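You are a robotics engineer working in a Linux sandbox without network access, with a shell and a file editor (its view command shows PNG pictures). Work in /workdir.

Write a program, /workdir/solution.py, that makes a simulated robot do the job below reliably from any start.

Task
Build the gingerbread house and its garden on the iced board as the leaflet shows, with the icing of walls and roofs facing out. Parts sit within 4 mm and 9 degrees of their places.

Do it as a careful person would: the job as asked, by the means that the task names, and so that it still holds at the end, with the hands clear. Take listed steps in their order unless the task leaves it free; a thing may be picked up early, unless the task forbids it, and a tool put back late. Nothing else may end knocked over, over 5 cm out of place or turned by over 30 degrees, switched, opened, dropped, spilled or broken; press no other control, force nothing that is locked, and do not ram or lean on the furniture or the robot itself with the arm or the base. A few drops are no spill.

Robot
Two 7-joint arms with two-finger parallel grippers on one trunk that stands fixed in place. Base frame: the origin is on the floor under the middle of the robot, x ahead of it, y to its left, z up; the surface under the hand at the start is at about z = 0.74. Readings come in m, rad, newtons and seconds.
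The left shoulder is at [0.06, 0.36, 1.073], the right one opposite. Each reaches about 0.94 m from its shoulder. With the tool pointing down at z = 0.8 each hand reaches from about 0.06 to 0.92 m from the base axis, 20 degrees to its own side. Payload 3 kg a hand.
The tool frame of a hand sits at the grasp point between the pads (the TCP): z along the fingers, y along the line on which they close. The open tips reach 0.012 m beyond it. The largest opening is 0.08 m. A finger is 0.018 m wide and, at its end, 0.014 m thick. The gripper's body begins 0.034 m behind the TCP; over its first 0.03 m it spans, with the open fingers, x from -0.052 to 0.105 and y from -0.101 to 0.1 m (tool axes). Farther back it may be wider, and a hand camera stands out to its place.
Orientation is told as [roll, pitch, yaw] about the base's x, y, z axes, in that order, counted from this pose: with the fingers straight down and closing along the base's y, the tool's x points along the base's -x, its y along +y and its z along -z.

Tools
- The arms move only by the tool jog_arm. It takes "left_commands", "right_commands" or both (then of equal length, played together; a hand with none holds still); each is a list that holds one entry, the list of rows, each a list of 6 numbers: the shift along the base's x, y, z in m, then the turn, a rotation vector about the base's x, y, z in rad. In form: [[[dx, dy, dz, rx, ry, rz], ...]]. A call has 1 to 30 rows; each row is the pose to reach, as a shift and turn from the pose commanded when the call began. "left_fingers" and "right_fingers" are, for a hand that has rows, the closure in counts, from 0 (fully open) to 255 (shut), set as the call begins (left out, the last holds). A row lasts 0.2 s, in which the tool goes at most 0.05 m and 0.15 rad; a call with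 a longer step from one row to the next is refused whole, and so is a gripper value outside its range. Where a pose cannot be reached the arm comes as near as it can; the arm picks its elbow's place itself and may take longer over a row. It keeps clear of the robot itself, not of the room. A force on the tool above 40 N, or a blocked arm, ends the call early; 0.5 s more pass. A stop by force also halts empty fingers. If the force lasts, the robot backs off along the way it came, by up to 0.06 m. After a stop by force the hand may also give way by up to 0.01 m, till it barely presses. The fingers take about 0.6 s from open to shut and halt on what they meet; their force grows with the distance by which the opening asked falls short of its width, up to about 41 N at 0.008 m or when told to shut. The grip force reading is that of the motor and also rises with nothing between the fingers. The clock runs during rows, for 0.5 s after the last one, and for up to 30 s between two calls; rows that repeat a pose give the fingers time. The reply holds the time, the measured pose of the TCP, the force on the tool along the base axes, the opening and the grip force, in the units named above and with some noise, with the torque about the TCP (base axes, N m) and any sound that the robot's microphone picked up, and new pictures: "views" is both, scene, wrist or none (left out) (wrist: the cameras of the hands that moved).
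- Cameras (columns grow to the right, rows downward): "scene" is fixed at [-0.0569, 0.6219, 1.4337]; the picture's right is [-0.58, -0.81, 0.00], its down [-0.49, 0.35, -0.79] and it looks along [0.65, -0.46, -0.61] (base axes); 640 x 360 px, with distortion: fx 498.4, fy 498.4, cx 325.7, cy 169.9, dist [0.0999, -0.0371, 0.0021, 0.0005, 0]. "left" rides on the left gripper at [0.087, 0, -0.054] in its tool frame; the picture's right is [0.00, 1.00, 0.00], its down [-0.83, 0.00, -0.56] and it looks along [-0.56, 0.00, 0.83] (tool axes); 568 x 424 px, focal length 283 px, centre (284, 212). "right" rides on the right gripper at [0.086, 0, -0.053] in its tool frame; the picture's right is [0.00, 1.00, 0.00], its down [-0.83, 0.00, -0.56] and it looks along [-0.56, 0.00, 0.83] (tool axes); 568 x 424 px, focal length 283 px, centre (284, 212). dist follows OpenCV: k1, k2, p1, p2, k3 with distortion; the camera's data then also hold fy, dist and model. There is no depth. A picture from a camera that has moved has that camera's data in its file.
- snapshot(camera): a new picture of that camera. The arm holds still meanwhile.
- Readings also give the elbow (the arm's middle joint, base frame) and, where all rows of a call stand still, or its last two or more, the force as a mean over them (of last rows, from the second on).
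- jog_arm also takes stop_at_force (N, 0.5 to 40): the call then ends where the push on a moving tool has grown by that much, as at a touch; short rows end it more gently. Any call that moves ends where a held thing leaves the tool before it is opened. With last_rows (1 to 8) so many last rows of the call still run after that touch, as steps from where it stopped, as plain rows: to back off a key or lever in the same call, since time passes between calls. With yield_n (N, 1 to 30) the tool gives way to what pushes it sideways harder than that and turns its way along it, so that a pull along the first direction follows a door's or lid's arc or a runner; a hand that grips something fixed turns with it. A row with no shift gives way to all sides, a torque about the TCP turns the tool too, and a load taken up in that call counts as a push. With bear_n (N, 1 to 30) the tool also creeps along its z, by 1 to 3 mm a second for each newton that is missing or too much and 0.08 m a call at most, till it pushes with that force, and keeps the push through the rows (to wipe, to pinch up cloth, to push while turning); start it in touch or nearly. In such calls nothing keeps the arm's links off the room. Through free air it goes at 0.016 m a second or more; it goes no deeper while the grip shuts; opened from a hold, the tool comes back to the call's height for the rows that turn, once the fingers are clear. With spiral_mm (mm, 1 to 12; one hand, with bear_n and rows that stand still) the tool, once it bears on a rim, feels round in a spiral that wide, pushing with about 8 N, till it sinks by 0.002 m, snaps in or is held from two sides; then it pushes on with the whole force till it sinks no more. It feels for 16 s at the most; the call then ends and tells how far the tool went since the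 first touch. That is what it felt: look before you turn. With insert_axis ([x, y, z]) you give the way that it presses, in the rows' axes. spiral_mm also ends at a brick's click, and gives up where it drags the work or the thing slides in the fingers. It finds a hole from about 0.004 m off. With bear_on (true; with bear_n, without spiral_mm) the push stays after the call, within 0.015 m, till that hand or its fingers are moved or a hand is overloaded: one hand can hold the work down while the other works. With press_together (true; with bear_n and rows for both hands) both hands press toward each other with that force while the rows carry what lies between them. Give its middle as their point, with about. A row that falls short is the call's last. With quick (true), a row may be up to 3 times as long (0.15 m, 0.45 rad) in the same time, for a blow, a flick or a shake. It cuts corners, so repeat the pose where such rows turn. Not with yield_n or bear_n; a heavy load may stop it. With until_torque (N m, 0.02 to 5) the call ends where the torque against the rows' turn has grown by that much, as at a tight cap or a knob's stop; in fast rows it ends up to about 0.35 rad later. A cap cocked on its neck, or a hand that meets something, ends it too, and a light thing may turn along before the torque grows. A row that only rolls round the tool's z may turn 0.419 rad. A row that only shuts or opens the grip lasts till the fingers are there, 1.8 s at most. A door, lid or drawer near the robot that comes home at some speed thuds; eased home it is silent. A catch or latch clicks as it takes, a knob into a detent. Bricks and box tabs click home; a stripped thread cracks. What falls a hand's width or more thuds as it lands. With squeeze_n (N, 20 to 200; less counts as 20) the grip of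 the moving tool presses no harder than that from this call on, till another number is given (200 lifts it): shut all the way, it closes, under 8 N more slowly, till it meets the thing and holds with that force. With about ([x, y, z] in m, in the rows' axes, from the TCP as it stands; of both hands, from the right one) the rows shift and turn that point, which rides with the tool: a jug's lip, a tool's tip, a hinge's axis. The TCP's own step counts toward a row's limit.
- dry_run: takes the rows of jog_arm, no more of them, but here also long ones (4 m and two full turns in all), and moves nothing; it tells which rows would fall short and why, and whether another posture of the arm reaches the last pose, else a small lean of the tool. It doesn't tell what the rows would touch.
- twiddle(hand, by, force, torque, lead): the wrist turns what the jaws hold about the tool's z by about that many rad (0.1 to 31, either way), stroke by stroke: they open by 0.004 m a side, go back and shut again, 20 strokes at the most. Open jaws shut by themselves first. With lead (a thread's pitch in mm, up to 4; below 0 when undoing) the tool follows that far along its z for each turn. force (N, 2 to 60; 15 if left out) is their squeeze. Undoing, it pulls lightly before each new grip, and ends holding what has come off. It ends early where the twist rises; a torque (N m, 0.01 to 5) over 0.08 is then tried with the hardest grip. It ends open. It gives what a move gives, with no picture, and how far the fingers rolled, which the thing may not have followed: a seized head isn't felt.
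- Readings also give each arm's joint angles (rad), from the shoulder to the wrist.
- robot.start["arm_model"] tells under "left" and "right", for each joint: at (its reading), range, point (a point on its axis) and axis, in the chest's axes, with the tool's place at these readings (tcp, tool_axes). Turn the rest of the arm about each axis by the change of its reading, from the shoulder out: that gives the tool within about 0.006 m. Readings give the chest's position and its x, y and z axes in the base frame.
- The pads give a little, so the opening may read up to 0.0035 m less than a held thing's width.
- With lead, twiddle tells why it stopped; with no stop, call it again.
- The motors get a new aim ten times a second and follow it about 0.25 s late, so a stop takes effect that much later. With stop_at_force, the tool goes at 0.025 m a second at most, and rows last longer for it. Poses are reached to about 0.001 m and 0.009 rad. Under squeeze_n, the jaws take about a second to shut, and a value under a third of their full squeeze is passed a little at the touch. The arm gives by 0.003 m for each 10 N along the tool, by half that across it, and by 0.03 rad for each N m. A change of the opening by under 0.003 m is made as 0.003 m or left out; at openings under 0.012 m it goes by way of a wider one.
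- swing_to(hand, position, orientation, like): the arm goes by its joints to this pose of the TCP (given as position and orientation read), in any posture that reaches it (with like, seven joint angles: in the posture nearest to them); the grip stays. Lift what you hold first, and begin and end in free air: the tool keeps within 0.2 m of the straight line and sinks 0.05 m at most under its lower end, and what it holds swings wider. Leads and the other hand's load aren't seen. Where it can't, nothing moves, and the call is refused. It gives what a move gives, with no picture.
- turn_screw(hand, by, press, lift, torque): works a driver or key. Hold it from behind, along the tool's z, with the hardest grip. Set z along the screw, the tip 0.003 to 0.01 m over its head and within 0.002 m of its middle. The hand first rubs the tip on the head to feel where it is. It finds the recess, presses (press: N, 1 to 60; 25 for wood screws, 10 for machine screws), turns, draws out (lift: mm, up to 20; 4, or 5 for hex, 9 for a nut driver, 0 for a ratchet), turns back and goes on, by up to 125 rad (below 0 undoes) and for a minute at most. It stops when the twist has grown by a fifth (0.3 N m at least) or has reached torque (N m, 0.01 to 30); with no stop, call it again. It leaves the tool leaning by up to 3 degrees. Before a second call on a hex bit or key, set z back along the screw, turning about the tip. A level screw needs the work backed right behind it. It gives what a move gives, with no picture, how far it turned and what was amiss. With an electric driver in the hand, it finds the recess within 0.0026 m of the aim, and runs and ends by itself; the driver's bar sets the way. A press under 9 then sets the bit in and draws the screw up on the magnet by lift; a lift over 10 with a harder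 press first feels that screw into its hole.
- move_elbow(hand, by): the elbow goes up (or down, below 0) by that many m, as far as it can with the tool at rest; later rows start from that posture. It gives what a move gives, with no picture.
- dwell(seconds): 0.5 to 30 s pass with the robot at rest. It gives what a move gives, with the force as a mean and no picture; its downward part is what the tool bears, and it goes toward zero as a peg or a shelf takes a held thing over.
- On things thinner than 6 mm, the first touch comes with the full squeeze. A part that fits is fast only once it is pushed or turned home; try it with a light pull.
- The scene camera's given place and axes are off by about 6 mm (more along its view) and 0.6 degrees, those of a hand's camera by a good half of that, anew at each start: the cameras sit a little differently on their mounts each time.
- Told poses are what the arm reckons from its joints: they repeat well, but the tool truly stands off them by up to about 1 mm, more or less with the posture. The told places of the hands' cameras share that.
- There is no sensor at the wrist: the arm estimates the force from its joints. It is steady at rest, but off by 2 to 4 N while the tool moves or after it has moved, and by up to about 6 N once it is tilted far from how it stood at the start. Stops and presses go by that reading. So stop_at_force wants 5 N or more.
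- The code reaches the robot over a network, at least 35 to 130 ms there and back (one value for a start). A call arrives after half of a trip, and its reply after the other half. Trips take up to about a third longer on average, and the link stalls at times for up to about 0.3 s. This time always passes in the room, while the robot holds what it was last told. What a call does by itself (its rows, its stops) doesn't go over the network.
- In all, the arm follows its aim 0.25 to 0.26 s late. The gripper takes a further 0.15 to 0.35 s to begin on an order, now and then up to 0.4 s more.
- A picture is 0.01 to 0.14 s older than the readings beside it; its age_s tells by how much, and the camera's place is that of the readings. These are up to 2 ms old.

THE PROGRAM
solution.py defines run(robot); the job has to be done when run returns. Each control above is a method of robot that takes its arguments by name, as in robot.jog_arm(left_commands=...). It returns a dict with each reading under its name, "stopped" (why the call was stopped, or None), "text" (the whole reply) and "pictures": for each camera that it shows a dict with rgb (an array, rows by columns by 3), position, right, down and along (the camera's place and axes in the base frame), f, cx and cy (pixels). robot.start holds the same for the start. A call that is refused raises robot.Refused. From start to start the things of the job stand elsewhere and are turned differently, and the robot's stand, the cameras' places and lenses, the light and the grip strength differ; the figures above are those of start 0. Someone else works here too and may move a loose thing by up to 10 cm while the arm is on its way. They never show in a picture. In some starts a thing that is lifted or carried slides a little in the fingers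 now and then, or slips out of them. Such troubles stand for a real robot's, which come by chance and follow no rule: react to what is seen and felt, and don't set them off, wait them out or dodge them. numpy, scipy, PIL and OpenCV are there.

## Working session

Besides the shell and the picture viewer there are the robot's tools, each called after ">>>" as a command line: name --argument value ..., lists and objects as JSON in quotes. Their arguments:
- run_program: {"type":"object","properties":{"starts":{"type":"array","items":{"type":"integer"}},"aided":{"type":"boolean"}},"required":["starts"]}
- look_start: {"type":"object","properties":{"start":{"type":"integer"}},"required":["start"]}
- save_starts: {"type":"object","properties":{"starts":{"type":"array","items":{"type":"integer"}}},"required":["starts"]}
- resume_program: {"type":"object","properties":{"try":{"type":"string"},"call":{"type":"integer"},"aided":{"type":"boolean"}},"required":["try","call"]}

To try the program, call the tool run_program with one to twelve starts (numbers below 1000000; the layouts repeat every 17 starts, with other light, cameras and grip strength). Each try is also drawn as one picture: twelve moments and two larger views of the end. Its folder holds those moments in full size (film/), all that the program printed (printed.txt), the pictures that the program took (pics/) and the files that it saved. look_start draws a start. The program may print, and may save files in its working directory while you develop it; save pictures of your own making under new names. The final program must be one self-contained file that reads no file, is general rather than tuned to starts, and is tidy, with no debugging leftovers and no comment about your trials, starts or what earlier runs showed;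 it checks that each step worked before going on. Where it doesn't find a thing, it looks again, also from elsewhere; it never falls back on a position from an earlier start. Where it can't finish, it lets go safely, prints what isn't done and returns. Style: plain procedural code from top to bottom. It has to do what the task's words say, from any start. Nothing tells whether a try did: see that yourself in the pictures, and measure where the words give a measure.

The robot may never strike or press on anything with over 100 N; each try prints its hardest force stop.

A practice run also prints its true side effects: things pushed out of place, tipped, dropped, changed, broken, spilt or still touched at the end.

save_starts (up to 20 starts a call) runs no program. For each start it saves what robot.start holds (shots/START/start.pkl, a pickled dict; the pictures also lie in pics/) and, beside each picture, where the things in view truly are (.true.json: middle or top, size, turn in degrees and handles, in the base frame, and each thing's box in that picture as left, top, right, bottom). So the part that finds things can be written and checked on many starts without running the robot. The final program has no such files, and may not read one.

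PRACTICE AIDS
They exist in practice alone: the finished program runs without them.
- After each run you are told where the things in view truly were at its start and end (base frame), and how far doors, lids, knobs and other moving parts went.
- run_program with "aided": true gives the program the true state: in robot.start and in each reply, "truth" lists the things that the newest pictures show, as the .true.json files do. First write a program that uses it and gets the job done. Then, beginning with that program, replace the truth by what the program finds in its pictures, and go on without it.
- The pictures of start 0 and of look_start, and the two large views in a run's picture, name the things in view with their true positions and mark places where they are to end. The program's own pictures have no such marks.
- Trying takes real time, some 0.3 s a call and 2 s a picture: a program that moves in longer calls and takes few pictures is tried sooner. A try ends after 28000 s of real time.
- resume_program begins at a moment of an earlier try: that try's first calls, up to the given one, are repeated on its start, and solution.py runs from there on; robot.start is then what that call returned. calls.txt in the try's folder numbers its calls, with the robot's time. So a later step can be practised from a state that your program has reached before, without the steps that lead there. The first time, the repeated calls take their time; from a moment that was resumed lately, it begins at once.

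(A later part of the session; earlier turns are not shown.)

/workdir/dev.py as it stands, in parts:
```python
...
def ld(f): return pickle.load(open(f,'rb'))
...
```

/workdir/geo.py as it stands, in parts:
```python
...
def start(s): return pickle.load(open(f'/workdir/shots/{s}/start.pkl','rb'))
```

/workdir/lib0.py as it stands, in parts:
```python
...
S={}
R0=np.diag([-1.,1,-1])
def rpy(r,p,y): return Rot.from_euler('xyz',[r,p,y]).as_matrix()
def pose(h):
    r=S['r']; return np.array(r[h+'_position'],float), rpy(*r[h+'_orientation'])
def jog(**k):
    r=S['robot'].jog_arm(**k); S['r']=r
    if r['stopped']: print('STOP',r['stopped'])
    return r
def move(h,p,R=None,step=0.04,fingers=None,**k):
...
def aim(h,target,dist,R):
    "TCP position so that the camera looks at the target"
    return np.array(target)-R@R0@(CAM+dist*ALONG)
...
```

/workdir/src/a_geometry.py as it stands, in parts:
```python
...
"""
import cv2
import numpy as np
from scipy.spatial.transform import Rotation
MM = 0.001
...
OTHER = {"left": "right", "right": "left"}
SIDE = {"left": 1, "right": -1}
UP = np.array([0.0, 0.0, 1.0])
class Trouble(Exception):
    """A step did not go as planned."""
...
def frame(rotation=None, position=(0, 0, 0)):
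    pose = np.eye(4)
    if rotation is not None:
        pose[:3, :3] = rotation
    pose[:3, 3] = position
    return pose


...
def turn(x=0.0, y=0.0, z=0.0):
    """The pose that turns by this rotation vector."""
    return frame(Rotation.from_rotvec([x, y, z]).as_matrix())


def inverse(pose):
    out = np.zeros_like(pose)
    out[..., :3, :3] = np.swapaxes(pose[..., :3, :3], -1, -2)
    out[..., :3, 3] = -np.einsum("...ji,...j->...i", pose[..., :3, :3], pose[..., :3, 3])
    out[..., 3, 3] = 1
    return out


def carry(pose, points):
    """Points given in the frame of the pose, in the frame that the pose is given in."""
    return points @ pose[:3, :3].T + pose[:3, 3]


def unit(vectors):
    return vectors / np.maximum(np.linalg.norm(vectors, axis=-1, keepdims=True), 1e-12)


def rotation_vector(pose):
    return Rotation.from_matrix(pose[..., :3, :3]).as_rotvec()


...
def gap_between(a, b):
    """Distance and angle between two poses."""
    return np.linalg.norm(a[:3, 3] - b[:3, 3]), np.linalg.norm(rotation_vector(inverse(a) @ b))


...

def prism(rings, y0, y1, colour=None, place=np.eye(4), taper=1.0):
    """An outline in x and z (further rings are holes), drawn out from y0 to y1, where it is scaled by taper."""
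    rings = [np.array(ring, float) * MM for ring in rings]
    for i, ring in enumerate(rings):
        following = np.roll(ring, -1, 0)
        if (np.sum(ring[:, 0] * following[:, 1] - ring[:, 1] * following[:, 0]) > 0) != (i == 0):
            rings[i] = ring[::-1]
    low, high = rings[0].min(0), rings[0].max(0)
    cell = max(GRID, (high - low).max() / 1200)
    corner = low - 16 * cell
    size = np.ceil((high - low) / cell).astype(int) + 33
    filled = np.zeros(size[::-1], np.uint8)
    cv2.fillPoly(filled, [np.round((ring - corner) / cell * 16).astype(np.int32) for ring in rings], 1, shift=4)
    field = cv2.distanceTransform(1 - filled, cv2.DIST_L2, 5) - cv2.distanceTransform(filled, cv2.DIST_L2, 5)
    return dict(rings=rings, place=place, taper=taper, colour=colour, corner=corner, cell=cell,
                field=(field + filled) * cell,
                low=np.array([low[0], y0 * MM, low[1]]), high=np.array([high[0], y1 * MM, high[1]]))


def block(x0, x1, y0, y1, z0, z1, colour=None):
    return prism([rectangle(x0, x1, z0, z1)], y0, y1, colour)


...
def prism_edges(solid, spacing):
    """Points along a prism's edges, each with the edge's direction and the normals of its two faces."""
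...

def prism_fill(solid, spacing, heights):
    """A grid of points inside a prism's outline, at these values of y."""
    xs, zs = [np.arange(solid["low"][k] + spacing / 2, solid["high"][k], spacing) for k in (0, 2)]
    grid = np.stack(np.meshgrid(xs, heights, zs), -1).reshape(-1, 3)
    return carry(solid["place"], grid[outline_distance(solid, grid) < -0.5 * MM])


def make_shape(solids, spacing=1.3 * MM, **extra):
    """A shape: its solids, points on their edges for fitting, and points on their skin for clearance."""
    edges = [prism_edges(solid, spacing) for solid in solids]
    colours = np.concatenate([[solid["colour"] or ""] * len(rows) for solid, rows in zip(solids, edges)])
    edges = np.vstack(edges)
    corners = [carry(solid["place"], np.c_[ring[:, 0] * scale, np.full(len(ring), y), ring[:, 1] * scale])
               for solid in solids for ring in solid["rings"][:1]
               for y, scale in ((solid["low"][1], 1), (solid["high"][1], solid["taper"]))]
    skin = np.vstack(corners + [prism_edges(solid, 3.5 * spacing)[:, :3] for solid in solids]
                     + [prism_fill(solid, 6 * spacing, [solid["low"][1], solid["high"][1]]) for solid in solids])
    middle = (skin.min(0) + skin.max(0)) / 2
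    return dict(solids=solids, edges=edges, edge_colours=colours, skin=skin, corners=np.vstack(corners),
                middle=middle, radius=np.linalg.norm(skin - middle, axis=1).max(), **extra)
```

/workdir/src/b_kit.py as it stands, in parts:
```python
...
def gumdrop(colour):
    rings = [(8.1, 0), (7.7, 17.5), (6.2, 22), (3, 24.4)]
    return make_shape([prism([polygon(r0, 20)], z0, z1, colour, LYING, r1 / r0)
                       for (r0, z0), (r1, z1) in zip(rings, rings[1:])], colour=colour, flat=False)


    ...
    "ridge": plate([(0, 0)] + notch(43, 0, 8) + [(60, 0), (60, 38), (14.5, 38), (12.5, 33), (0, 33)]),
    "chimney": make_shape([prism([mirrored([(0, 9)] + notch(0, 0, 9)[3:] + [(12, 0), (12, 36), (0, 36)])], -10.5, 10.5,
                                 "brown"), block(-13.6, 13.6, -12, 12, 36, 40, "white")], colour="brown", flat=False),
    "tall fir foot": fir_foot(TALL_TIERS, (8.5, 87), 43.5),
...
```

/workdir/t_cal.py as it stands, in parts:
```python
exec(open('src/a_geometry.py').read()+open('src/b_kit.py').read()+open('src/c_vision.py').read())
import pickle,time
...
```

```bash
cd /workdir; python - <<'E'
s=open('src/b_kit.py').read()
s=s.replace("rings = [(8.1, 0), (7.7, 17.5), (6.2, 22), (3, 24.4)]","rings = [(8.6, 0), (8.6, 18), (5.4, 24.4)]")
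s=s.replace("""[(12, 0), (12, 36), (0, 36)])], -10.5, 10.5,
                                 "brown"), block(-13.6, 13.6, -12, 12, 36, 40, "white")]""","""[(13, 0), (13, 36), (0, 36)])], -11, 11,
                                 "brown"), block(-13.6, 13.6, -11.6, 11.6, 36, 39.7, "white")]""")
open('src/b_kit.py','w').write(s)
import pickle
st=pickle.load(open('shots/0/start.pkl','rb'))
print([k for k in st]); print(st['arm_model']['left'])
E
cat lib0.py > solution.py; cat >> solution.py <<'E'
def run(robot):
    S['robot']=robot;S['r']=robot.start
    log=[]
    def go(d,n=1,settle=0,**k):
        rows=[list(map(float,np.array(d)*(i+1)/n)) for i in range(n)];rows+=[rows[-1]]*settle
        r=jog(left_commands=[rows],**k);p,R=pose('left')
        log.append((np.array(d,float),n,settle,p,R,r['left_joint angles'],r['left_ft_force']))
    move('left',[0.6,0.15,0.92],rpy(0,0,0))
    go([0]*6)
    g=np.random.default_rng(0)
    for i in range(6): go([0]*6)
    for i in range(12): go(np.array([.03,.02,.02,.1,.1,.2])*(-1)**i,2)
    for i in range(12): go(np.r_[g.normal(size=3)*.0007,0,0,0])
    for i in range(12): go(np.r_[g.normal(size=3)*.0007,g.normal(size=3)*.005])
    for i in range(12): go(np.r_[g.normal(size=3)*.0007,g.normal(size=3)*.005],1,3)
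    for i in range(12): go(np.r_[0,0,.012*(-1)**i,0,0,0],6)
    for i in range(8): go(np.r_[0,0,.012*(-1)**i,0,0,0],6,stop_at_force=7)
    for i in range(8): go(np.r_[0,0,.07*(-1)**i,0,0,0],6)
    pickle.dump(log,open('log.pkl','wb'))
    print(S['r']['text'])
    print(robot.dry_run(left_commands=[[[0,0,0,0,0,0],[0.5,0,0,0,0,0]]]))
    print(robot.dry_run(left_commands=[[[0.01,0,0,0,0,0]]]))
E
```

```text
['stopped', 'text', 't', 'left_position', 'left_orientation', 'left_ft_force', 'left_moment', 'left_opening', 'left_grasp_force', 'left_joint angles', 'left_elbow', 'right_position', 'right_orientation', 'right_ft_force', 'right_moment', 'right_opening', 'right_grasp_force', 'right_joint angles', 'right_elbow', 'chest position', 'chest axes', 'pictures', 'arm_model']
{'at': [0.30177, -0.18902, 0.10053, 2.31239, 0.02251, 1.01753, 0.38886], 'range': [[-2.86234, 2.86234], [-1.72788, 1.72788], [-2.86234, 2.86234], [0.10472, 3.03687], [-2.86234, 2.86234], [-0.57596, 3.12414], [-3.64774, 2.07694]], 'point': [[0.06, 0.36, 0.0], [0.06, 0.36, 0.0], [0.0033, 0.3777, 0.3104], [0.0778, 0.3458, 0.3258], [0.4195, 0.2038, 0.1942], [0.4195, 0.2038, 0.1942], [0.501, 0.1704, 0.0872]], 'axis': [[0.0, 0.0, -1.0], [0.2972, 0.9548, 0.0], [0.1795, -0.0559, -0.9822], [0.3898, 0.9207, 0.0189], [-0.7873, 0.3226, 0.5255], [0.379, 0.9254, -0.0002], [0.0001, 0.0002, 1.0]], 'slides': [False, False, False, False, False, False, False], 'tcp': [0.5009, 0.1704, -0.0128], 'tool_axes': [[-1.0, -0.0002, 0.0001], [-0.0002, 1.0, -0.0002], [-0.0001, -0.0002, -1.0]]}
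```

>>> run_program --starts '[0]'

```text
start 0: the program ran to its end; ended at 106 s after 86 calls; force stops 0; side effects: none; picture: runs/010_start0/film.png
truly, at the start (base frame, m): gingerbread side wall middle [0.68, 0.295, 0.781], turned -90.0 degrees; gingerbread side wall middle [0.68, -0.195, 0.781], turned -90.0 degrees; gingerbread door gable middle [0.755, 0.295, 0.796], turned -90.0 degrees; gingerbread window gable middle [0.755, -0.195, 0.796], turned -90.0 degrees; gingerbread roof middle [0.545, 0.358, 0.75], turned -3.0 degrees; gingerbread roof middle [0.493, -0.23, 0.75], turned -70.0 degrees; gingerbread ridge middle [0.61, 0.295, 0.763], turned -90.0 degrees; gingerbread chimney middle [0.848, 0.258, 0.76], turned -26.0 degrees; gingerbread door middle [0.54, -0.36, 0.769], turned -90.0 degrees; tall fir foot middle [0.68, 0.435, 0.788], turned -90.0 degrees; tall fir tip middle [0.755, 0.435, 0.79], turned -90.0 degrees; short fir foot middle [0.68, -0.335, 0.776], turned -90.0 degrees; short fir tip middle [0.755, -0.335, 0.777], turned -90.0 degrees; gingerbread fence middle [0.61, -0.17, 0.764], turned -90.0 degrees; gingerbread fence middle [0.61, -0.28, 0.764], turned -90.0 degrees; gumdrop middle [0.731, 0.493, 0.752], turned 5.0 degrees
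truly, at the end (base frame, m): gingerbread side wall middle [0.68, 0.295, 0.781], turned -90.0 degrees; gingerbread side wall middle [0.68, -0.195, 0.781], turned -90.0 degrees; gingerbread door gable middle [0.755, 0.295, 0.796], turned -90.0 degrees; gingerbread window gable middle [0.755, -0.195, 0.796], turned -90.0 degrees; gingerbread roof middle [0.545, 0.358, 0.75], turned -3.0 degrees; gingerbread roof middle [0.493, -0.23, 0.75], turned -70.0 degrees; gingerbread ridge middle [0.61, 0.295, 0.763], turned -90.0 degrees; gingerbread chimney middle [0.848, 0.258, 0.76], turned -26.0 degrees; gingerbread door middle [0.54, -0.36, 0.769], turned -90.0 degrees; tall fir foot middle [0.68, 0.435, 0.788], turned -90.0 degrees; tall fir tip middle [0.755, 0.435, 0.79], turned -90.0 degrees; short fir foot middle [0.68, -0.335, 0.776], turned -90.0 degrees; short fir tip middle [0.755, -0.335, 0.777], turned -90.0 degrees; gingerbread fence middle [0.61, -0.17, 0.764], turned -90.0 degrees; gingerbread fence middle [0.61, -0.28, 0.764], turned -90.0 degrees; gumdrop middle [0.731, 0.493, 0.752], turned 5.0 degrees
t: 105.5
left_position: [0.5985, 0.1549, 0.9215]
left_orientation: [-0.047, -0.009, 0.042]
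left_ft_force: [0.5, 0.1, -0.6]
left_moment: [-0.12, 0.12, 0.2]
left_opening: 0.08
left_grasp_force: 0.1
left_joint angles: [0.251, 0.272, 0.106, 2.135, 0.016, 0.709, 0.384]
left_elbow: [0.217, 0.3109, 1.3551]
right_position: [0.5284, -0.2754, 1.0388]
right_orientation: [0.0, 0.0, 0.0]
right_ft_force: [0.1, -0.4, 1.8]
right_moment: [0.21, 0.09, 0.15]
right_opening: 0.08
right_grasp_force: 0.0
right_joint angles: [0.101, -0.176, 0.077, 2.356, 0.016, 0.96, 0.168]
right_elbow: [0.0852, -0.3509, 1.3991]
left joints allow a turn about the tool's z of: [4.712, -1.745]
chest position: [0.0003, -0.0001, 1.073]
chest axes: [[1.0, 0.0, 0.0], [0.0, 1.0, 0.0], [0.0, 0.0, 1.0]]
{'stopped': None, 'text': 'left hand would fall short: row 2 (row 2: the arm is stretched; short by 0.255 m and 0.0 rad; no clear posture reaches the last pose from here)', 'left hand would fall short': 'row 2 (row 2: the arm is stretched; short by 0.255 m and 0.0 rad; no clear posture reaches the last pose from here)', 'pictures': {}}
{'stopped': None, 'text': 'every row is in reach', 'every row is in reach': '', 'pictures': {}}
```

```bash
cd /workdir; cat > t5.py <<'E'
import pickle,numpy as np
from scipy.spatial.transform import Rotation as Rot
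np.set_printoptions(suppress=True,linewidth=170,precision=1)
L=pickle.load(open('runs/010_start0/log.pkl','rb'))
for i in range(1,len(L)):
    d,n,s,p,R,q,f=L[i];p0,R0=L[i-1][3:5]
    m=np.r_[p-p0,Rot.from_matrix(R@R0.T).as_rotvec()]
    print(i,n,s,(d*1000),((m-d)*1000))
E
python t5.py | sed 's/  */ /g'
```

```text
1 1 0 [0. 0. 0. 0. 0. 0.] [0. 0. 0. 0. 0. 0.]
2 1 0 [0. 0. 0. 0. 0. 0.] [0. 0. 0. 0. 0. 0.]
3 1 0 [0. 0. 0. 0. 0. 0.] [0. 0. 0. 0. 0. 0.]
4 1 0 [0. 0. 0. 0. 0. 0.] [0. 0. 0. 0. 0. 0.]
5 1 0 [0. 0. 0. 0. 0. 0.] [0. 0. 0. 0. 0. 0.]
6 1 0 [0. 0. 0. 0. 0. 0.] [0. 0. 0. 0. 0. 0.]
7 2 0 [ 30. 20. 20. 100. 100. 200.] [-0.5 -0.2 0.4 -1.8 -0.1 3.9]
8 2 0 [ -30. -20. -20. -100. -100. -200.] [ 1. 0.4 0.3 3.8 -1.5 -7. ]
9 2 0 [ 30. 20. 20. 100. 100. 200.] [-0.5 -0.7 -0.6 -0.1 4. 8.7]
10 2 0 [ -30. -20. -20. -100. -100. -200.] [-0.2 0.6 0.3 -0.6 -4.4 -3.7]
11 2 0 [ 30. 20. 20. 100. 100. 200.] [-0.1 0.1 0.5 1.2 0.2 0.9]
12 2 0 [ -30. -20. -20. -100. -100. -200.] [ 0.6 -0.1 -0.2 0.1 -3. -2.1]
13 2 0 [ 30. 20. 20. 100. 100. 200.] [-0.1 -0.3 0. -5.2 4.4 0.3]
14 2 0 [ -30. -20. -20. -100. -100. -200.] [ 0.2 0.9 -0.1 2.8 -1.6 -1. ]
15 2 0 [ 30. 20. 20. 100. 100. 200.] [-0.7 -0.6 -0.4 -2. 3.7 0.8]
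16 2 0 [ -30. -20. -20. -100. -100. -200.] [ 0.8 0.6 0.6 1.9 -1.8 1.3]
17 2 0 [ 30. 20. 20. 100. 100. 200.] [-0.5 -0.7 -0.7 3. 3.2 -3.6]
18 2 0 [ -30. -20. -20. -100. -100. -200.] [ 0.1 0.8 0.5 -3. -3.2 3.6]
19 1 0 [ 0.1 -0.1 0.4 0. 0. 0. ] [ 0.3 -1.1 -0.2 0. 0. -2. ]
20 1 0 [ 0.1 -0.4 0.3 0. 0. 0. ] [ 0. 0.4 -0.4 0. 0. 0. ]
21 1 0 [ 0.9 0.7 -0.5 0. 0. 0. ] [-0.3 0.3 0.9 0. 0. 0. ]
22 1 0 [-0.9 -0.4 0. 0. 0. 0. ] [ 0.3 -0.5 -0.3 0. 0. 0. ]
23 1 0 [-1.6 -0.2 -0.9 0. 0. 0. ] [ 0.1 -0.1 0.2 0. 0. 0. ]
24 1 0 [-0.5 -0.4 -0.2 0. 0. 0. ] [-0.5 0.1 0. 0. -2. 0. ]
25 1 0 [ 0.3 0.7 -0.1 0. 0. 0. ] [ 0.2 -0.5 -0.2 0. 2. 0. ]
26 1 0 [ 1. -0.5 0.2 0. 0. 0. ] [ 0.3 0.9 -0.3 0. 0. 0. ]
27 1 0 [ 0.6 0.1 -0.5 0. 0. 0. ] [-0.6 -0.1 0.6 0. 0. 0. ]
28 1 0 [-0.6 -0.3 0.2 0. 0. 0. ] [ 0.6 0.3 -0.2 0. 0. 0. ]
29 1 0 [-0.7 -0.1 -0.1 0. 0. 0. ] [ 0.2 -0.9 0.1 0. 0. 0. ]
30 1 0 [0.4 0.2 0.2 0. 0. 0. ] [-0.4 -0.1 -0.1 0. 0. 0. ]
31 1 0 [-0.5 -0.1 0.5 7.5 -6.3 7.6] [ 0.4 -0.1 -0.5 -0.4 1.3 1.4]
32 1 0 [ 0.9 0.5 0.2 -1.6 7.3 9.8] [-0.5 0.2 -0.1 1.6 -7.3 -1.8]
33 1 0 [ 1.3 0.9 0.3 -6. -0. 3.3] [-0.4 0.6 0.7 -1. 4.9 -2.3]
34 1 0 [-0.9 0.3 0.3 3.5 -5.9 -3.3] [ 0.9 -0.4 -0.4 -3.5 5.9 3.3]
35 1 0 [-0.3 -0.8 1.2 -2.5 1.6 -1.3] [-0.2 0.1 -0.2 2.5 -1.6 1.3]
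36 1 0 [ 1.1 0.9 0.4 -11. 0.3 3.4] [-0.6 0.1 0.8 -0.9 -2.5 -4.4]
37 1 0 [ 0.7 -0.4 1.3 -6.6 -3.3 4.7] [ 0.3 0. -0.5 1.8 -3.8 4.3]
38 1 0 [ 0. 1.4 0.1 -3.2 -1.9 -5.5] [-0. 0.2 0.1 3.2 -0.1 -4.5]
39 1 0 [-0.9 0.4 0.4 6.5 -3.8 8.4] [-0. -0. -0.3 -6.5 3.8 -0.4]
40 1 0 [-0.2 1.1 -0.3 -3.7 1.2 5.2] [ 0.2 -1.1 0.2 3.6 -0.2 5.8]
41 1 0 [ 0.1 -0.4 -0.9 -7. 2.5 4.9] [-0.3 0.6 0. -1.2 2.2 -7. ]
42 1 0 [-0.1 -0.8 0.6 -6.4 -3.6 3.1] [ 0.5 0.9 0.4 2.7 -3.6 7.9]
43 1 3 [-1.6 0.3 -0.4 0.5 -0.4 1. ] [ 0.2 -0.9 -0.3 -1.5 0.3 -3. ]
44 1 3 [ 0.5 -0.5 1. 3.6 4.2 5.8] [-0.4 0.8 0.2 0.1 1. 3.2]
45 1 3 [ 0.6 0.6 0.1 -7.1 -0.7 -3.8] [-0.1 -0.1 -0.3 -1.8 -1.7 -5.2]
46 1 3 [-1. 0.2 -0.4 -5.1 -5.2 1.3] [-0.2 -0.5 0.2 0.4 -1. -1.4]
47 1 3 [ 0.3 0.9 -0. 5.2 7. 5.8] [ 0.3 -0.1 -0.2 -0.5 -0.8 3.3]
48 1 3 [-1.7 0.9 0.2 2.1 1.9 1.9] [ 0.1 0.4 -0.2 -2.1 -1.9 -1.9]
49 1 3 [ 0.2 -0.3 -1.3 -0.5 -4. 5.4] [0.1 0.1 0.8 0.5 4. 2.6]
50 1 3 [-0.2 0.1 -0.6 -2.6 -0.1 -7.4] [ 0.2 -0.1 -0.7 2.6 0.1 -0.6]
51 1 3 [ 0.2 -0.1 -0.8 -12. 2.6 -1.5] [-1. -0.6 -0.1 4.7 2.1 1.4]
52 1 3 [-0.4 -0.2 1.3 -0.2 0.4 -7.4] [ 0.5 0.1 0.3 -4.4 -7.7 -1.6]
53 1 3 [1.2 0.6 0.7 0.2 4.6 1.9] [-0.5 0.1 0.2 -2.8 8.3 -1.9]
54 1 3 [ 0.4 -0.1 -1. 5.1 -9.7 -1.2] [ 0.7 0.2 -0.4 -2.6 -2.2 1.2]
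55 6 0 [ 0. 0. 12. 0. 0. 0.] [-0.4 0. 0.3 0. 0. 0. ]
56 6 0 [ 0. 0. -12. 0. 0. 0.] [ 0.3 -0.1 -0.4 -0. 1. 0. ]
57 6 0 [ 0. 0. 12. 0. 0. 0.] [-0.1 0.1 0.5 0. -1. -0. ]
58 6 0 [ 0. 0. -12. 0. 0. 0.] [ 0.1 0. -0.8 -0. 1. 0. ]
59 6 0 [ 0. 0. 12. 0. 0. 0.] [-0.4 -0.1 0.8 0. -1. -0. ]
60 6 0 [ 0. 0. -12. 0. 0. 0.] [-0.3 0.5 -0.1 0. 0. 0. ]
61 6 0 [ 0. 0. 12. 0. 0. 0.] [-0.1 -0.3 -0.6 -0. 1. 0. ]
62 6 0 [ 0. 0. -12. 0. 0. 0.] [ 0.9 -0.1 0.9 0. -1. -0. ]
63 6 0 [ 0. 0. 12. 0. 0. 0.] [-0.8 -0.1 -0.2 0. 0. 0. ]
64 6 0 [ 0. 0. -12. 0. 0. 0.] [ 0.6 0. -0.1 -0. 1. 0. ]
65 6 0 [ 0. 0. 12. 0. 0. 0.] [-0.2 0.1 0.1 0. -1. -0. ]
66 6 0 [ 0. 0. -12. 0. 0. 0.] [ 0.1 -0.2 -0.2 -0. 1. 0. ]
67 6 0 [ 0. 0. 12. 0. 0. 0.] [-0.2 0.2 -0.2 0. -1. -0. ]
68 6 0 [ 0. 0. -12. 0. 0. 0.] [ 0.4 -0.1 -0.4 -0. 1. 0. ]
69 6 0 [ 0. 0. 12. 0. 0. 0.] [-0.1 -0.1 0.1 0. -1. -0. ]
70 6 0 [ 0. 0. -12. 0. 0. 0.] [ 0.2 -0.2 0.1 -0. 1. 0. ]
71 6 0 [ 0. 0. 12. 0. 0. 0.] [-0.5 0.2 0.6 0. -1. -0. ]
72 6 0 [ 0. 0. -12. 0. 0. 0.] [-0.4 0. -0.8 -0. 1. 0. ]
73 6 0 [ 0. 0. 12. 0. 0. 0.] [-0.1 0. 0.9 0. -1. -0. ]
74 6 0 [ 0. 0. -12. 0. 0. 0.] [ 0.7 0.1 -0.9 -0. 1. 0. ]
75 6 0 [ 0. 0. 70. 0. 0. 0.] [-0.1 0.4 0.2 0. -1. -0. ]
76 6 0 [ 0. 0. -70. 0. 0. 0.] [-0.2 -0.2 0.6 0. 0. 0. ]
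77 6 0 [ 0. 0. 70. 0. 0. 0.] [ 0.1 0.3 -0.2 0. 0. 0. ]
78 6 0 [ 0. 0. -70. 0. 0. 0.] [ 0.1 -0.1 -0.5 -0. 1. 0. ]
79 6 0 [ 0. 0. 70. 0. 0. 0.] [ 0.1 0. 0.5 0. -1. -0. ]
80 6 0 [ 0. 0. -70. 0. 0. 0.] [ 0. -0.1 0.2 -0. 1. 0. ]
81 6 0 [ 0. 0. 70. 0. 0. 0.] [-0.4 0.3 -0.8 0. 0. 0. ]
82 6 0 [ 0. 0. -70. 0. 0. 0.] [ 0.2 -0.2 0.2 0. 0. 0. ]
```

```bash
cd /workdir
python - <<'E'
s=open('src/a_geometry.py').read()
s=s.replace("import cv2\n","from types import SimpleNamespace\n\nimport cv2\n")
s=s.replace('''def rotation_vector(pose):''','''def shifted(poses, offset):
    """The poses, moved by an offset in the frame that they are given in."""
    out = np.array(poses)
    out[..., :3, 3] += offset
    return out


def rotation_vector(pose):''')
a=s.index("def prism_fill");
s=s[:a]+'''def prism_faces(solid):
    """A prism's faces, each as its rings of corners, its normal and its colour."""
    def lifted(ring, far):
        y, scale = (solid["high"][1], solid["taper"]) if far else (solid["low"][1], 1)
        return carry(solid["place"], np.c_[ring[:, 0] * scale, np.full(len(ring), y), ring[:, 1] * scale])

    axis = solid["place"][:3, 1]
    faces = [([lifted(ring, far) for ring in solid["rings"]], axis if far else -axis) for far in (False, True)]
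    for ring in solid["rings"]:
        near, far = lifted(ring, False), lifted(ring, True)
        for i in range(len(ring)):
            quad = np.array([near[i - 1], far[i - 1], far[i], near[i]])
            faces.append(([quad], unit(np.cross(quad[1] - quad[0], quad[3] - quad[0]))))
    return [(rings, normal, solid["colour"]) for rings, normal in faces]


def face_points(face, spacing):
    """An even spread of points on a face, each with the face's normal and the area that it stands for."""
    rings, normal, _ = face
    across = unit(rings[0][1] - rings[0][0])
    axes = np.array([across, np.cross(normal, across)])
    flat = [((ring - rings[0][0]) @ axes.T).astype(np.float32) for ring in rings]
    low, size = flat[0].min(0), np.ptp(flat[0], axis=0)
    counts = np.maximum(np.rint(size / spacing), 1)
    grid = np.stack(np.meshgrid(*[(np.arange(n) + 0.5) / n for n in counts]), -1).reshape(-1, 2) * size + low
    grid = grid[[sum(cv2.pointPolygonTest(ring, tuple(point), False) >= 0 for ring in flat) == 1 for point in grid]]
    return np.c_[rings[0][0] + grid @ axes, np.tile(np.r_[normal, np.prod(size / counts)], (len(grid), 1))]


def make_shape(solids, spacing=1.3 * MM, **extra):
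    """A shape: its solids and faces, points on the edges and faces for fitting, and its skin for clearance."""
    edges = [prism_edges(solid, spacing) for solid in solids]
    faces = [face for solid in solids for face in prism_faces(solid)]
    spread = [face_points(face, 4 * spacing) for face in faces]
    corners = np.unique(np.vstack([rings[0] for rings, _, _ in faces]).round(6), axis=0)
    skin = np.vstack([corners, np.vstack(edges)[::3, :3], np.vstack(spread)[:, :3]])
    box = np.array([corners.min(0), corners.max(0)])
    shape = dict(solids=solids, faces=faces, corners=corners, skin=skin, box=box, middle=box.mean(0),
                 radius=np.linalg.norm(corners - box.mean(0), axis=1).max(), edges=np.vstack(edges),
                 edge_colours=np.repeat([solid["colour"] for solid in solids], [len(rows) for rows in edges]),
                 surface=np.vstack(spread),
                 surface_colours=np.repeat([face[2] for face in faces], [len(rows) for rows in spread]), **extra)
    return shape


def box_faces(box):
    """The faces of a box that is given by its lowest and highest corner."""
    faces = []
    for axis in range(3):
        for side in (0, 1):
            picks = np.roll([[side, 0, 0], [side, 0, 1], [side, 1, 1], [side, 1, 0]], axis, 1)
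            faces.append(([box[picks, [0, 1, 2]]], np.eye(3)[axis] * (2 * side - 1), ""))
    return faces


def box_distance(boxes, points):
    """Signed distance of each point from the nearest of the boxes."""
    beyond = np.maximum(boxes[:, 0] - points[:, None], points[:, None] - boxes[:, 1])
    return (np.linalg.norm(np.maximum(beyond, 0), axis=2) + np.minimum(beyond.max(2), 0)).min(1)
'''
s=s.replace("def prism(rings, y0, y1, colour=None,",'def prism(rings, y0, y1, colour="",').replace("z0, z1, colour=None):",'z0, z1, colour=""):')
s=s.replace("    shape = dict(solids=solids, faces","    return dict(solids=solids, faces").replace(", **extra)\n    return shape\n",", **extra)\n")
s=s.replace("\n                 radius=","\n                radius=").replace("\n                 edge_colours","\n                edge_colours").replace("\n                 surface","\n                surface")
open('src/a_geometry.py','w').write(s+"\n\n")
E
cat > src/d_arm.py <<'E'
# ---------------------------------------------------------------------------------------------------
# The arms: their shape, their reach and their moves
# ---------------------------------------------------------------------------------------------------

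FULL_OPENING = 80 * MM
SQUEEZE = 20                      # newtons; gingerbread cracks in a harder grip
TOUCH = 7                         # newtons at which a careful move stops
FINGERS_DOWN = np.diag([-1.0, 1.0, -1.0])
PALM = np.array([[(-23, -105, -50), (23, 105, -32)], [(-35, -106, -105), (35, 106, -50)],
                 [(-55, -23, -94), (-30, 23, -42)], [(66, -24, -90), (115, 24, -40)],
                 [(30, -12, -115), (90, 12, -66)], [(-50, -50, -250), (50, 50, -105)]]) * MM
FINGER = np.array([[(-9, 0, -10), (9, 14.5, 10.5)], [(-10.5, 0, -22), (10.5, 21, -10)],
                   [(-10.5, 0, -36), (10.5, 27, -22)]]) * MM
LINK_RADIUS = 68 * MM
BOX_CORNERS = np.indices((2, 2, 2)).reshape(3, -1).T


class Dropped(Trouble):
    """The held part has left the fingers."""


def hand_boxes(opening):
    finger = FINGER + (0, opening / 2, 0)
    return np.concatenate([finger, np.sort(finger * (1, -1, 1), axis=1), PALM])


def box_points(boxes, spacing):
    grids = [np.stack(np.meshgrid(*[np.linspace(a, b, int((b - a) / spacing) + 2) for a, b in box.T]), -1)
             for box in boxes]
    return np.vstack([grid[np.isclose(grid[..., None, :], box).any((-1, -2))] for grid, box in zip(grids, boxes)])


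def tool_pose(job, hand):
    rotation = Rotation.from_euler("xyz", job.reading[hand + "_orientation"]).as_matrix()
    return frame(rotation @ FINGERS_DOWN, job.reading[hand + "_position"])


def joint_angles(job, hand):
    return np.array(job.reading[hand + "_joint angles"])


def forward(arm, joints):
    """For rows of joint angles: the tool's poses, and a point on each joint's axis with that axis."""
    moved = np.tile(np.eye(4), (len(joints), 1, 1))
    points, axes = np.zeros((2, len(joints), 7, 3))
    for k, (point, axis) in enumerate(zip(arm["points"], arm["axes"])):
        points[:, k] = moved[:, :3, :3] @ point + moved[:, :3, 3]
        axes[:, k] = moved[:, :3, :3] @ axis
        angle = (joints[:, k] - arm["at"][k])[:, None, None]
        cross = np.cross(np.eye(3), axis)
        step = np.tile(np.eye(4), (len(joints), 1, 1))
        step[:, :3, :3] += np.sin(angle) * cross + (1 - np.cos(angle)) * (cross @ cross)
        step[:, :3, 3] = point - step[:, :3, :3] @ point
        moved = moved @ step
    return moved @ arm["tool"], points, axes


def read_arm(start, hand):
    model = start["arm_model"][hand]
    chest = frame(np.array(start["chest axes"]).T, start["chest position"])
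    limits = np.array(model["range"]) + (0.1, -0.1)
    limits[3, 0], limits[5, 0] = 0.66, 0.2     # short of the stretched elbow and the stretched wrist
    return dict(at=np.array(model["at"]), limits=limits, points=carry(chest, np.array(model["point"])),
                axes=unit(np.array(model["axis"]) @ chest[:3, :3].T),
                tool=chest @ frame(Rotation.from_matrix(np.array(model["tool_axes"]).T).as_matrix(), model["tcp"]))


def solve_joints(arm, poses, joints=None):
    """Joint angles for each of the poses, and a cost of that posture: infinite where there is none."""
    low, high = arm["limits"].T
    if joints is None:
        wrist = poses[:, :3, 3] - 0.2 * poses[:, :3, 2] - arm["points"][0]
        swing = -np.arctan2(wrist[:, 1], wrist[:, 0])
        upright = poses[:, :3, :3] @ FINGERS_DOWN
        roll = np.arctan2(upright[:, 1, 0] - upright[:, 0, 1], upright[:, 0, 0] + upright[:, 1, 1]) + swing
        middle = (low[6] + high[6]) / 2
        joints = np.tile([0, 0.4, 0, 1.8, 0, 1.0, 0], (len(poses), 1))
        joints[:, 0], joints[:, 6] = swing, (roll - middle + np.pi) % (2 * np.pi) - np.pi + middle
    joints = np.clip(joints, low, high)
    ease = np.array([1, 1, 0.25, 1, 1, 1, 1])
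    solved, active = np.zeros(len(poses), bool), np.arange(len(poses))
    for _ in range(30):
        tools, points, axes = forward(arm, joints[active])
        miss = np.c_[(poses[active, :3, 3] - tools[:, :3, 3]) * 3, rotation_vector(poses[active] @ inverse(tools))]
        done = np.linalg.norm(miss, axis=1) < 0.003
        solved[active[done]] = True
        effect = np.concatenate([np.cross(axes, tools[:, None, :3, 3] - points) * 3, axes], 2)[~done]
        active, miss = active[~done], miss[~done]
        if not len(active):
            break
        weighted = effect * ease[:, None]
        step = (weighted @ np.linalg.solve(np.swapaxes(effect, 1, 2) @ weighted + 0.002 * np.eye(6),
                                           miss[..., None]))[..., 0]
        step /= np.maximum(np.abs(step).max(1, keepdims=True) / 0.4, 1)
        joints[active] = np.clip(joints[active] + step, low, high)
    room = np.minimum(joints - low, high - joints)
    cost = np.sum(np.maximum(1 - room / 0.4, 0) ** 2, 1) + 0.15 * (joints[:, 2] ** 2 + joints[:, 4] ** 2)
    return joints, np.where(solved, cost, np.inf)


def link_balls(arm, joints):
    """For rows of joint angles, the middles of balls that cover the forearm and the wrist."""
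    _, points, _ = forward(arm, joints)
    forearm = [points[:, 3] + (points[:, 5] - points[:, 3]) * share for share in np.linspace(0, 1, 6)]
    return np.stack(forearm + [points[:, 6]], 1)


def surroundings(job, hand, without=(), other_arm=True):
    """What this hand has to keep clear of: points with a margin each, and the big flat things."""
    things = [thing for thing in standing_things(job) if not any(thing is skipped for skipped in without)]
    groups = [(carry(thing["pose"], thing["shape"]["skin"]), thing.get("margin", 0)) for thing in things]
    if other_arm:
        other = OTHER[hand]
        groups += hand_points(tool_pose(job, other), job.reading[other + "_opening"])
        groups.append((link_balls(job.arms[other], joint_angles(job, other)[None])[0], LINK_RADIUS))
        if job.held[other] and not any(job.held[other] is skipped for skipped in without):
            groups.append((carry(job.held[other]["pose"], job.held[other]["shape"]["skin"]), 3 * MM))
    return gather(job, groups, [thing for thing in things if thing["shape"]["radius"] > 0.15])


def hand_points(pose, opening):
    boxes = hand_boxes(opening)
    return [(carry(pose, box_points(boxes[:6], 7 * MM)), 2 * MM), (carry(pose, box_points(boxes[6:], 18 * MM)), 12 * MM)]


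def gather(job, groups, slabs=()):
    groups = [(np.zeros((1, 3)), 0)] + groups
    return SimpleNamespace(points=np.vstack([points for points, _ in groups]), table=job.table, slabs=slabs,
                           margins=np.concatenate([np.full(len(points), margin) for points, margin in groups]))


def boxes_clearance(around, pose, boxes, horizon=25 * MM):
    """How far the boxes, given in the frame of the pose, stay from the surroundings, up to the horizon."""
    local = (around.points - pose[:3, 3]) @ pose[:3, :3]
    reach = (horizon + around.margins)[:, None]
    near = ((local > boxes[:, 0].min(0) - reach) & (local < boxes[:, 1].max(0) + reach)).all(1)
    corners = carry(pose, boxes[:, BOX_CORNERS, [0, 1, 2]].reshape(-1, 3))
    gaps = [horizon, corners[:, 2].min() - around.table]
    gaps += [box_distance(slab["shape"]["box"][None], carry(inverse(slab["pose"]), corners)).min()
             - slab.get("margin", 0) for slab in around.slabs]
    if near.any():
        gaps.append((box_distance(boxes, local[near]) - around.margins[near]).min())
    return min(gaps)


def links_clearance(around, balls):
    gaps = np.linalg.norm(around.points[::4, None] - balls[-3:], axis=2).min(1) - around.margins[::4]
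    wide = around.margins >= LINK_RADIUS
    arms = np.linalg.norm(around.points[wide, None] - balls, axis=2).min(initial=1) - LINK_RADIUS
    return min(gaps.min(), arms, balls[:, 2].min() - around.table) - LINK_RADIUS


def rows_to(job, hand, poses):
    """The poses as rows of a call: shifts and turns from the pose that the hand was last sent to."""
    rows = np.c_[poses[:, :3, 3] - job.aim[hand][:3, 3], rotation_vector(poses @ inverse(job.aim[hand]))]
    for last, row in zip(rows, rows[1:]):
        long_way = row[3:] - 2 * np.pi * unit(row[3:])
        if np.linalg.norm(long_way - last[3:]) < np.linalg.norm(row[3:] - last[3:]):
            row[3:] = long_way
    return rows


def blend(a, b, share):
    rotation = turn(*rotation_vector(b @ inverse(a)) * share) @ a
    return frame(rotation[:3, :3], a[:3, 3] + (b[:3, 3] - a[:3, 3]) * share)


def subdivide(start, poses, step, swing):
    """A path from the start through the poses, in steps no longer than step that turn no more than swing."""
    path = []
    for a, b in zip([start] + list(poses), poses):
        distance, angle = gap_between(a, b)
        count = int(max(distance / step, angle / swing)) + 1
        path += [blend(a, b, (k + 1) / count) for k in range(count)]
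    return np.array(path)


def jog(job, hand, poses, **options):
    """One call of jog_arm. Keeps track of where the hand was sent, and of what it holds."""
    reply = job.robot.jog_arm(**{hand + "_commands": [rows_to(job, hand, poses).tolist()]}, squeeze_n=SQUEEZE, **options)
    job.reading = reply
    now = tool_pose(job, hand)
    lag = np.r_[poses[-1][:3, 3] - now[:3, 3], rotation_vector(poses[-1] @ inverse(now))]
    bounds = np.repeat([0.6 * MM, 0.006], 3)
    lag = np.zeros(6) if reply["stopped"] else np.clip(lag, -bounds, bounds)
    job.aim[hand] = frame((turn(*lag[3:]) @ now)[:3, :3], now[:3, 3] + lag[:3])
    part = job.held[hand]
    if part:
        part["pose"] = now @ job.in_hand[hand]
        if "left the tool" in str(reply["stopped"]) or reply[hand + "_opening"] < 2 * MM:
            job.held[hand] = None
            raise Dropped(f"the {part['kind']} slipped out of the {hand} hand")
    return reply["stopped"]


def follow(job, hand, poses, step=45 * MM, **options):
    """Moves the hand through the poses. Gives why it was stopped, if it was."""
    path = subdivide(job.aim[hand], poses, step, 0.11)
    while len(path):
        turned = np.linalg.norm(rows_to(job, hand, path[:30])[:, 3:], axis=1)
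        count = np.argmax(turned > 2.2) if turned.max() > 2.2 else 30
        stopped = jog(job, hand, path[:count], **options)
        if stopped:
            return stopped
        if gap_between(job.aim[hand], path[:count][-1])[0] > 4 * MM or gap_between(job.aim[hand], path[:count][-1])[1] > 0.03:
            return "out of reach"
        path = path[count:]
    return None


def set_opening(job, hand, opening):
    """Opens the fingers that far, or shuts them on what lies between them, and waits till they are there."""
    counts = int(round(255 * (1 - np.clip(opening / FULL_OPENING, 0, 1))))
    jog(job, hand, job.aim[hand][None], **{hand + "_fingers": counts})
    for _ in range(4):
        before = job.reading[hand + "_opening"]
        if opening and abs(before - opening) < 1.5 * MM:
            break
        jog(job, hand, job.aim[hand][None])
        if abs(job.reading[hand + "_opening"] - before) < 0.4 * MM:
            break
    return job.reading[hand + "_opening"]


def robot_agrees(job, hand, path):
    """Asks the robot whether it can take the hand along the path."""
    picks = np.unique(np.linspace(len(path) - 1, 0, 30).round().astype(int))
    try:
        reply = job.robot.dry_run(**{hand + "_commands": [rows_to(job, hand, path)[picks].tolist()]})
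    except job.robot.Refused:
        return False
    return "fall short" not in reply["text"]


def path_is_clear(job, hand, path, seeds, around, opening):
    """Whether the hand, its arm and its load stay clear along the path, or at least get no closer than at its ends."""
    joints, cost = solve_joints(job.arms[hand], path, seeds)
    if not np.isfinite(cost[2:]).all():
        return False
    balls, boxes, part = link_balls(job.arms[hand], joints), hand_boxes(opening), job.held[hand]
    tests = [lambda k: boxes_clearance(around, path[k], boxes), lambda k: links_clearance(around, balls[k])]
    if part:
        tests.append(lambda k: boxes_clearance(around, path[k] @ job.in_hand[hand], part["shape"]["box"][None]))
    along = np.r_[0, np.cumsum(np.linalg.norm(np.diff(path[:, :3, 3], axis=0), axis=1))]
    for test in tests:
        needed = np.minimum(np.minimum(test(0) + 0.1 * along, test(-1) + 0.1 * (along[-1] - along)) - 1 * MM, 18 * MM)
        if any(test(k) < needed[k] for k in np.argsort(np.abs(along - along[-1] / 2))):
            return False
    return True


def find_route(job, hand, goal, around, opening):
    """Stretches that take the hand to the goal: straight if that is free, else up, across and down."""
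    arm, start = job.arms[hand], job.aim[hand]
    target, cost = solve_joints(arm, goal[None])
    if not np.isfinite(cost[0]):
        return None
    now = joint_angles(job, hand)
    count = int(max(np.abs(target - now).max() / 0.1, gap_between(start, goal)[0] / 0.02)) + 2
    shares = np.linspace(0, 1, count + 1)[1:]
    joints = now + (target - now) * shares[:, None]
    turning = forward(arm, joints)[0]
    turning[-1] = goal
    lowest = min(start[2, 3], goal[2, 3])
    for height, draw in [(0, 0)] + [(lowest + rise, draw) for rise in (0.02, 0.04, 0.06, 0.09, 0.12, 0.16, 0.2, 0.26)
                                    for draw in (0, 0.3)]:
        ends = []
        for pose in (start, goal):
            rise = max(height - pose[2, 3], 0)
            ends.append(shifted(pose, rise * (UP + draw * unit(arm["points"][0] - pose[:3, 3]))))
        across = turning.copy()
        across[:, :3, 3] = ends[0][:3, 3] + (ends[1][:3, 3] - ends[0][:3, 3]) * shares[:, None]
        across[:, :3, 3] += np.outer(np.sin(np.pi * shares), unit(arm["points"][0] - across[count // 2, :3, 3])) * draw / 5
        up, down = subdivide(start, [ends[0]], 15 * MM, 1), subdivide(ends[1], [goal], 15 * MM, 1)
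        path = np.concatenate([start[None], up, across, down])
        seeds = np.concatenate([np.tile(now, (len(up) + 1, 1)), joints, np.tile(target, (len(down), 1))])
        if path_is_clear(job, hand, path, seeds, around, opening) and robot_agrees(job, hand, path):
            thinned = across[np.unique(np.linspace(count - 1, 0, max(count // 2, 1)).round().astype(int))]
            return [[ends[0]]] * (len(up) > 1) + [list(thinned)] + [[goal]] * (len(down) > 1)
    return None


def try_travel(job, hand, goal, opening=None):
    """Takes the hand to the goal by a clear route, if there is one. Empty fingers go to the opening on the way."""
    now = job.reading[hand + "_opening"]
    route = find_route(job, hand, goal, surroundings(job, hand), max(now, opening or 0))
    if route is None:
        return False
    options = {} if opening is None else {hand + "_fingers": int(round(255 * (1 - opening / FULL_OPENING)))}
    for stretch in route:
        stopped = follow(job, hand, stretch, **options)
        if stopped:
            raise Trouble(f"the {hand} hand was stopped on its way: {stopped}")
    return True


def park(job, hand):
    """Takes the hand to its own side, well above the table."""
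    shoulder = job.arms[hand]["points"][0]
    for ahead, out, height in ((0.42, 0.04, 0.3), (0.36, 0.14, 0.34), (0.5, 0.1, 0.38)):
        goal = frame(FINGERS_DOWN, (shoulder[0] + ahead, shoulder[1] + SIDE[hand] * out, job.table + height))
        if gap_between(job.aim[hand], goal)[0] < 5 * MM or try_travel(job, hand, goal):
            return True
    return False


def travel(job, hand, goal, opening=None):
    """Takes the hand to the goal. The other hand makes way if it has to."""
    if try_travel(job, hand, goal, opening):
        return
    if not job.held[OTHER[hand]] and park(job, OTHER[hand]) and try_travel(job, hand, goal, opening):
        return
    if not (park(job, hand) and try_travel(job, hand, goal, opening)):
        raise Trouble(f"the {hand} hand finds no way")


E
cat > t6.py <<'E'
exec(open('dev.py').read())
st=ld('shots/0/start.pkl');arm=read_arm(st,'left')
L=ld('runs/010_start0/log.pkl')
q=np.array([l[5] for l in L]);T=forward(arm,q)[0]
print(np.abs(T[:,:3,3]-np.array([l[3] for l in L])).max(0))
g=np.random.default_rng(0)
q=np.c_[g.uniform(-.5,1,2000),g.uniform(0,1.2,2000),g.normal(size=2000)*.1,g.uniform(.8,2.4,2000),g.uniform(-1.3,1.3,2000),g.uniform(.3,2.2,2000),g.uniform(-3.4,1.9,2000)]
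T=forward(arm,q)[0];m=T[:,2,2]<0.1;T=T[m]
t0=time.time();j,c=solve_joints(arm,T);print(time.time()-t0,len(T),np.isfinite(c).mean(),np.abs(j-q[m])[np.isfinite(c)].mean(0))
bad=~np.isfinite(c);print(q[m][bad][:8],j[bad][:8])
for k,s in SHAPES.items(): print(k,len(s['skin']),len(s['surface']),s['surface'][:,6].sum().round(5),len(s['faces']))
print(len(BOARD['skin']))
E
time python t6.py
```

```text
[0.001 0.002 0.001]
0.062439918518066406 1877 0.9904102290889718 [0.093 0.004 0.107 0.007 0.07  0.026 0.041]
[[-0.313  1.032 -0.085  2.139  1.225  1.18   1.883]
 [ 0.734  1.173 -0.078  1.377 -1.225  0.359  1.816]
 [-0.209  0.703 -0.008  2.069 -1.165  1.268 -3.154]
 [ 0.72   0.732  0.073  1.533  1.177  1.177  1.805]
 [ 0.215  1.047  0.093  2.06  -1.069  1.236 -3.03 ]
 [ 0.034  0.663 -0.04   2.158  1.034  1.272  1.563]
 [-0.364  0.225 -0.016  2.375  1.208  1.097  1.752]
 [ 0.     0.941 -0.055  1.974 -1.219  0.378 -1.595]] [[-1.447  1.398  0.649  2.237 -0.146  0.625 -3.548]
 [ 0.972  1.213 -0.377  1.431 -0.771  0.2    1.613]
 [ 0.658  1.016 -0.86   2.143 -0.455  0.804  1.977]
 [ 0.213  0.889  0.759  1.575  0.671  0.902 -3.548]
 [ 1.639  1.628 -0.802  2.102  0.751  0.988  1.977]
 [-1.143  1.234  0.992  2.241 -0.151  0.828 -3.548]
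 [-0.656  0.232  0.283  2.379  1.16   1.042 -3.548]
 [ 0.295  0.977 -0.324  2.027 -0.82   0.2   -1.821]]
side wall 1088 648 0.01848 28
door gable 1082 606 0.01689 44
window gable 1102 626 0.01738 46
door 240 122 0.00322 14
roof 1092 732 0.01942 28
ridge 634 372 0.01072 24
chimney 458 228 0.00649 20
tall fir foot 568 286 0.00794 26
short fir foot 434 194 0.00536 26
tall fir tip 557 282 0.00774 26
short fir tip 418 186 0.00492 26
red gumdrop 351 111 0.00234 44
yellow gumdrop 351 111 0.00234 44
fence 478 246 0.00672 24
5978
real	0m0.782s
user	0m0.764s
sys	0m0.090s
```

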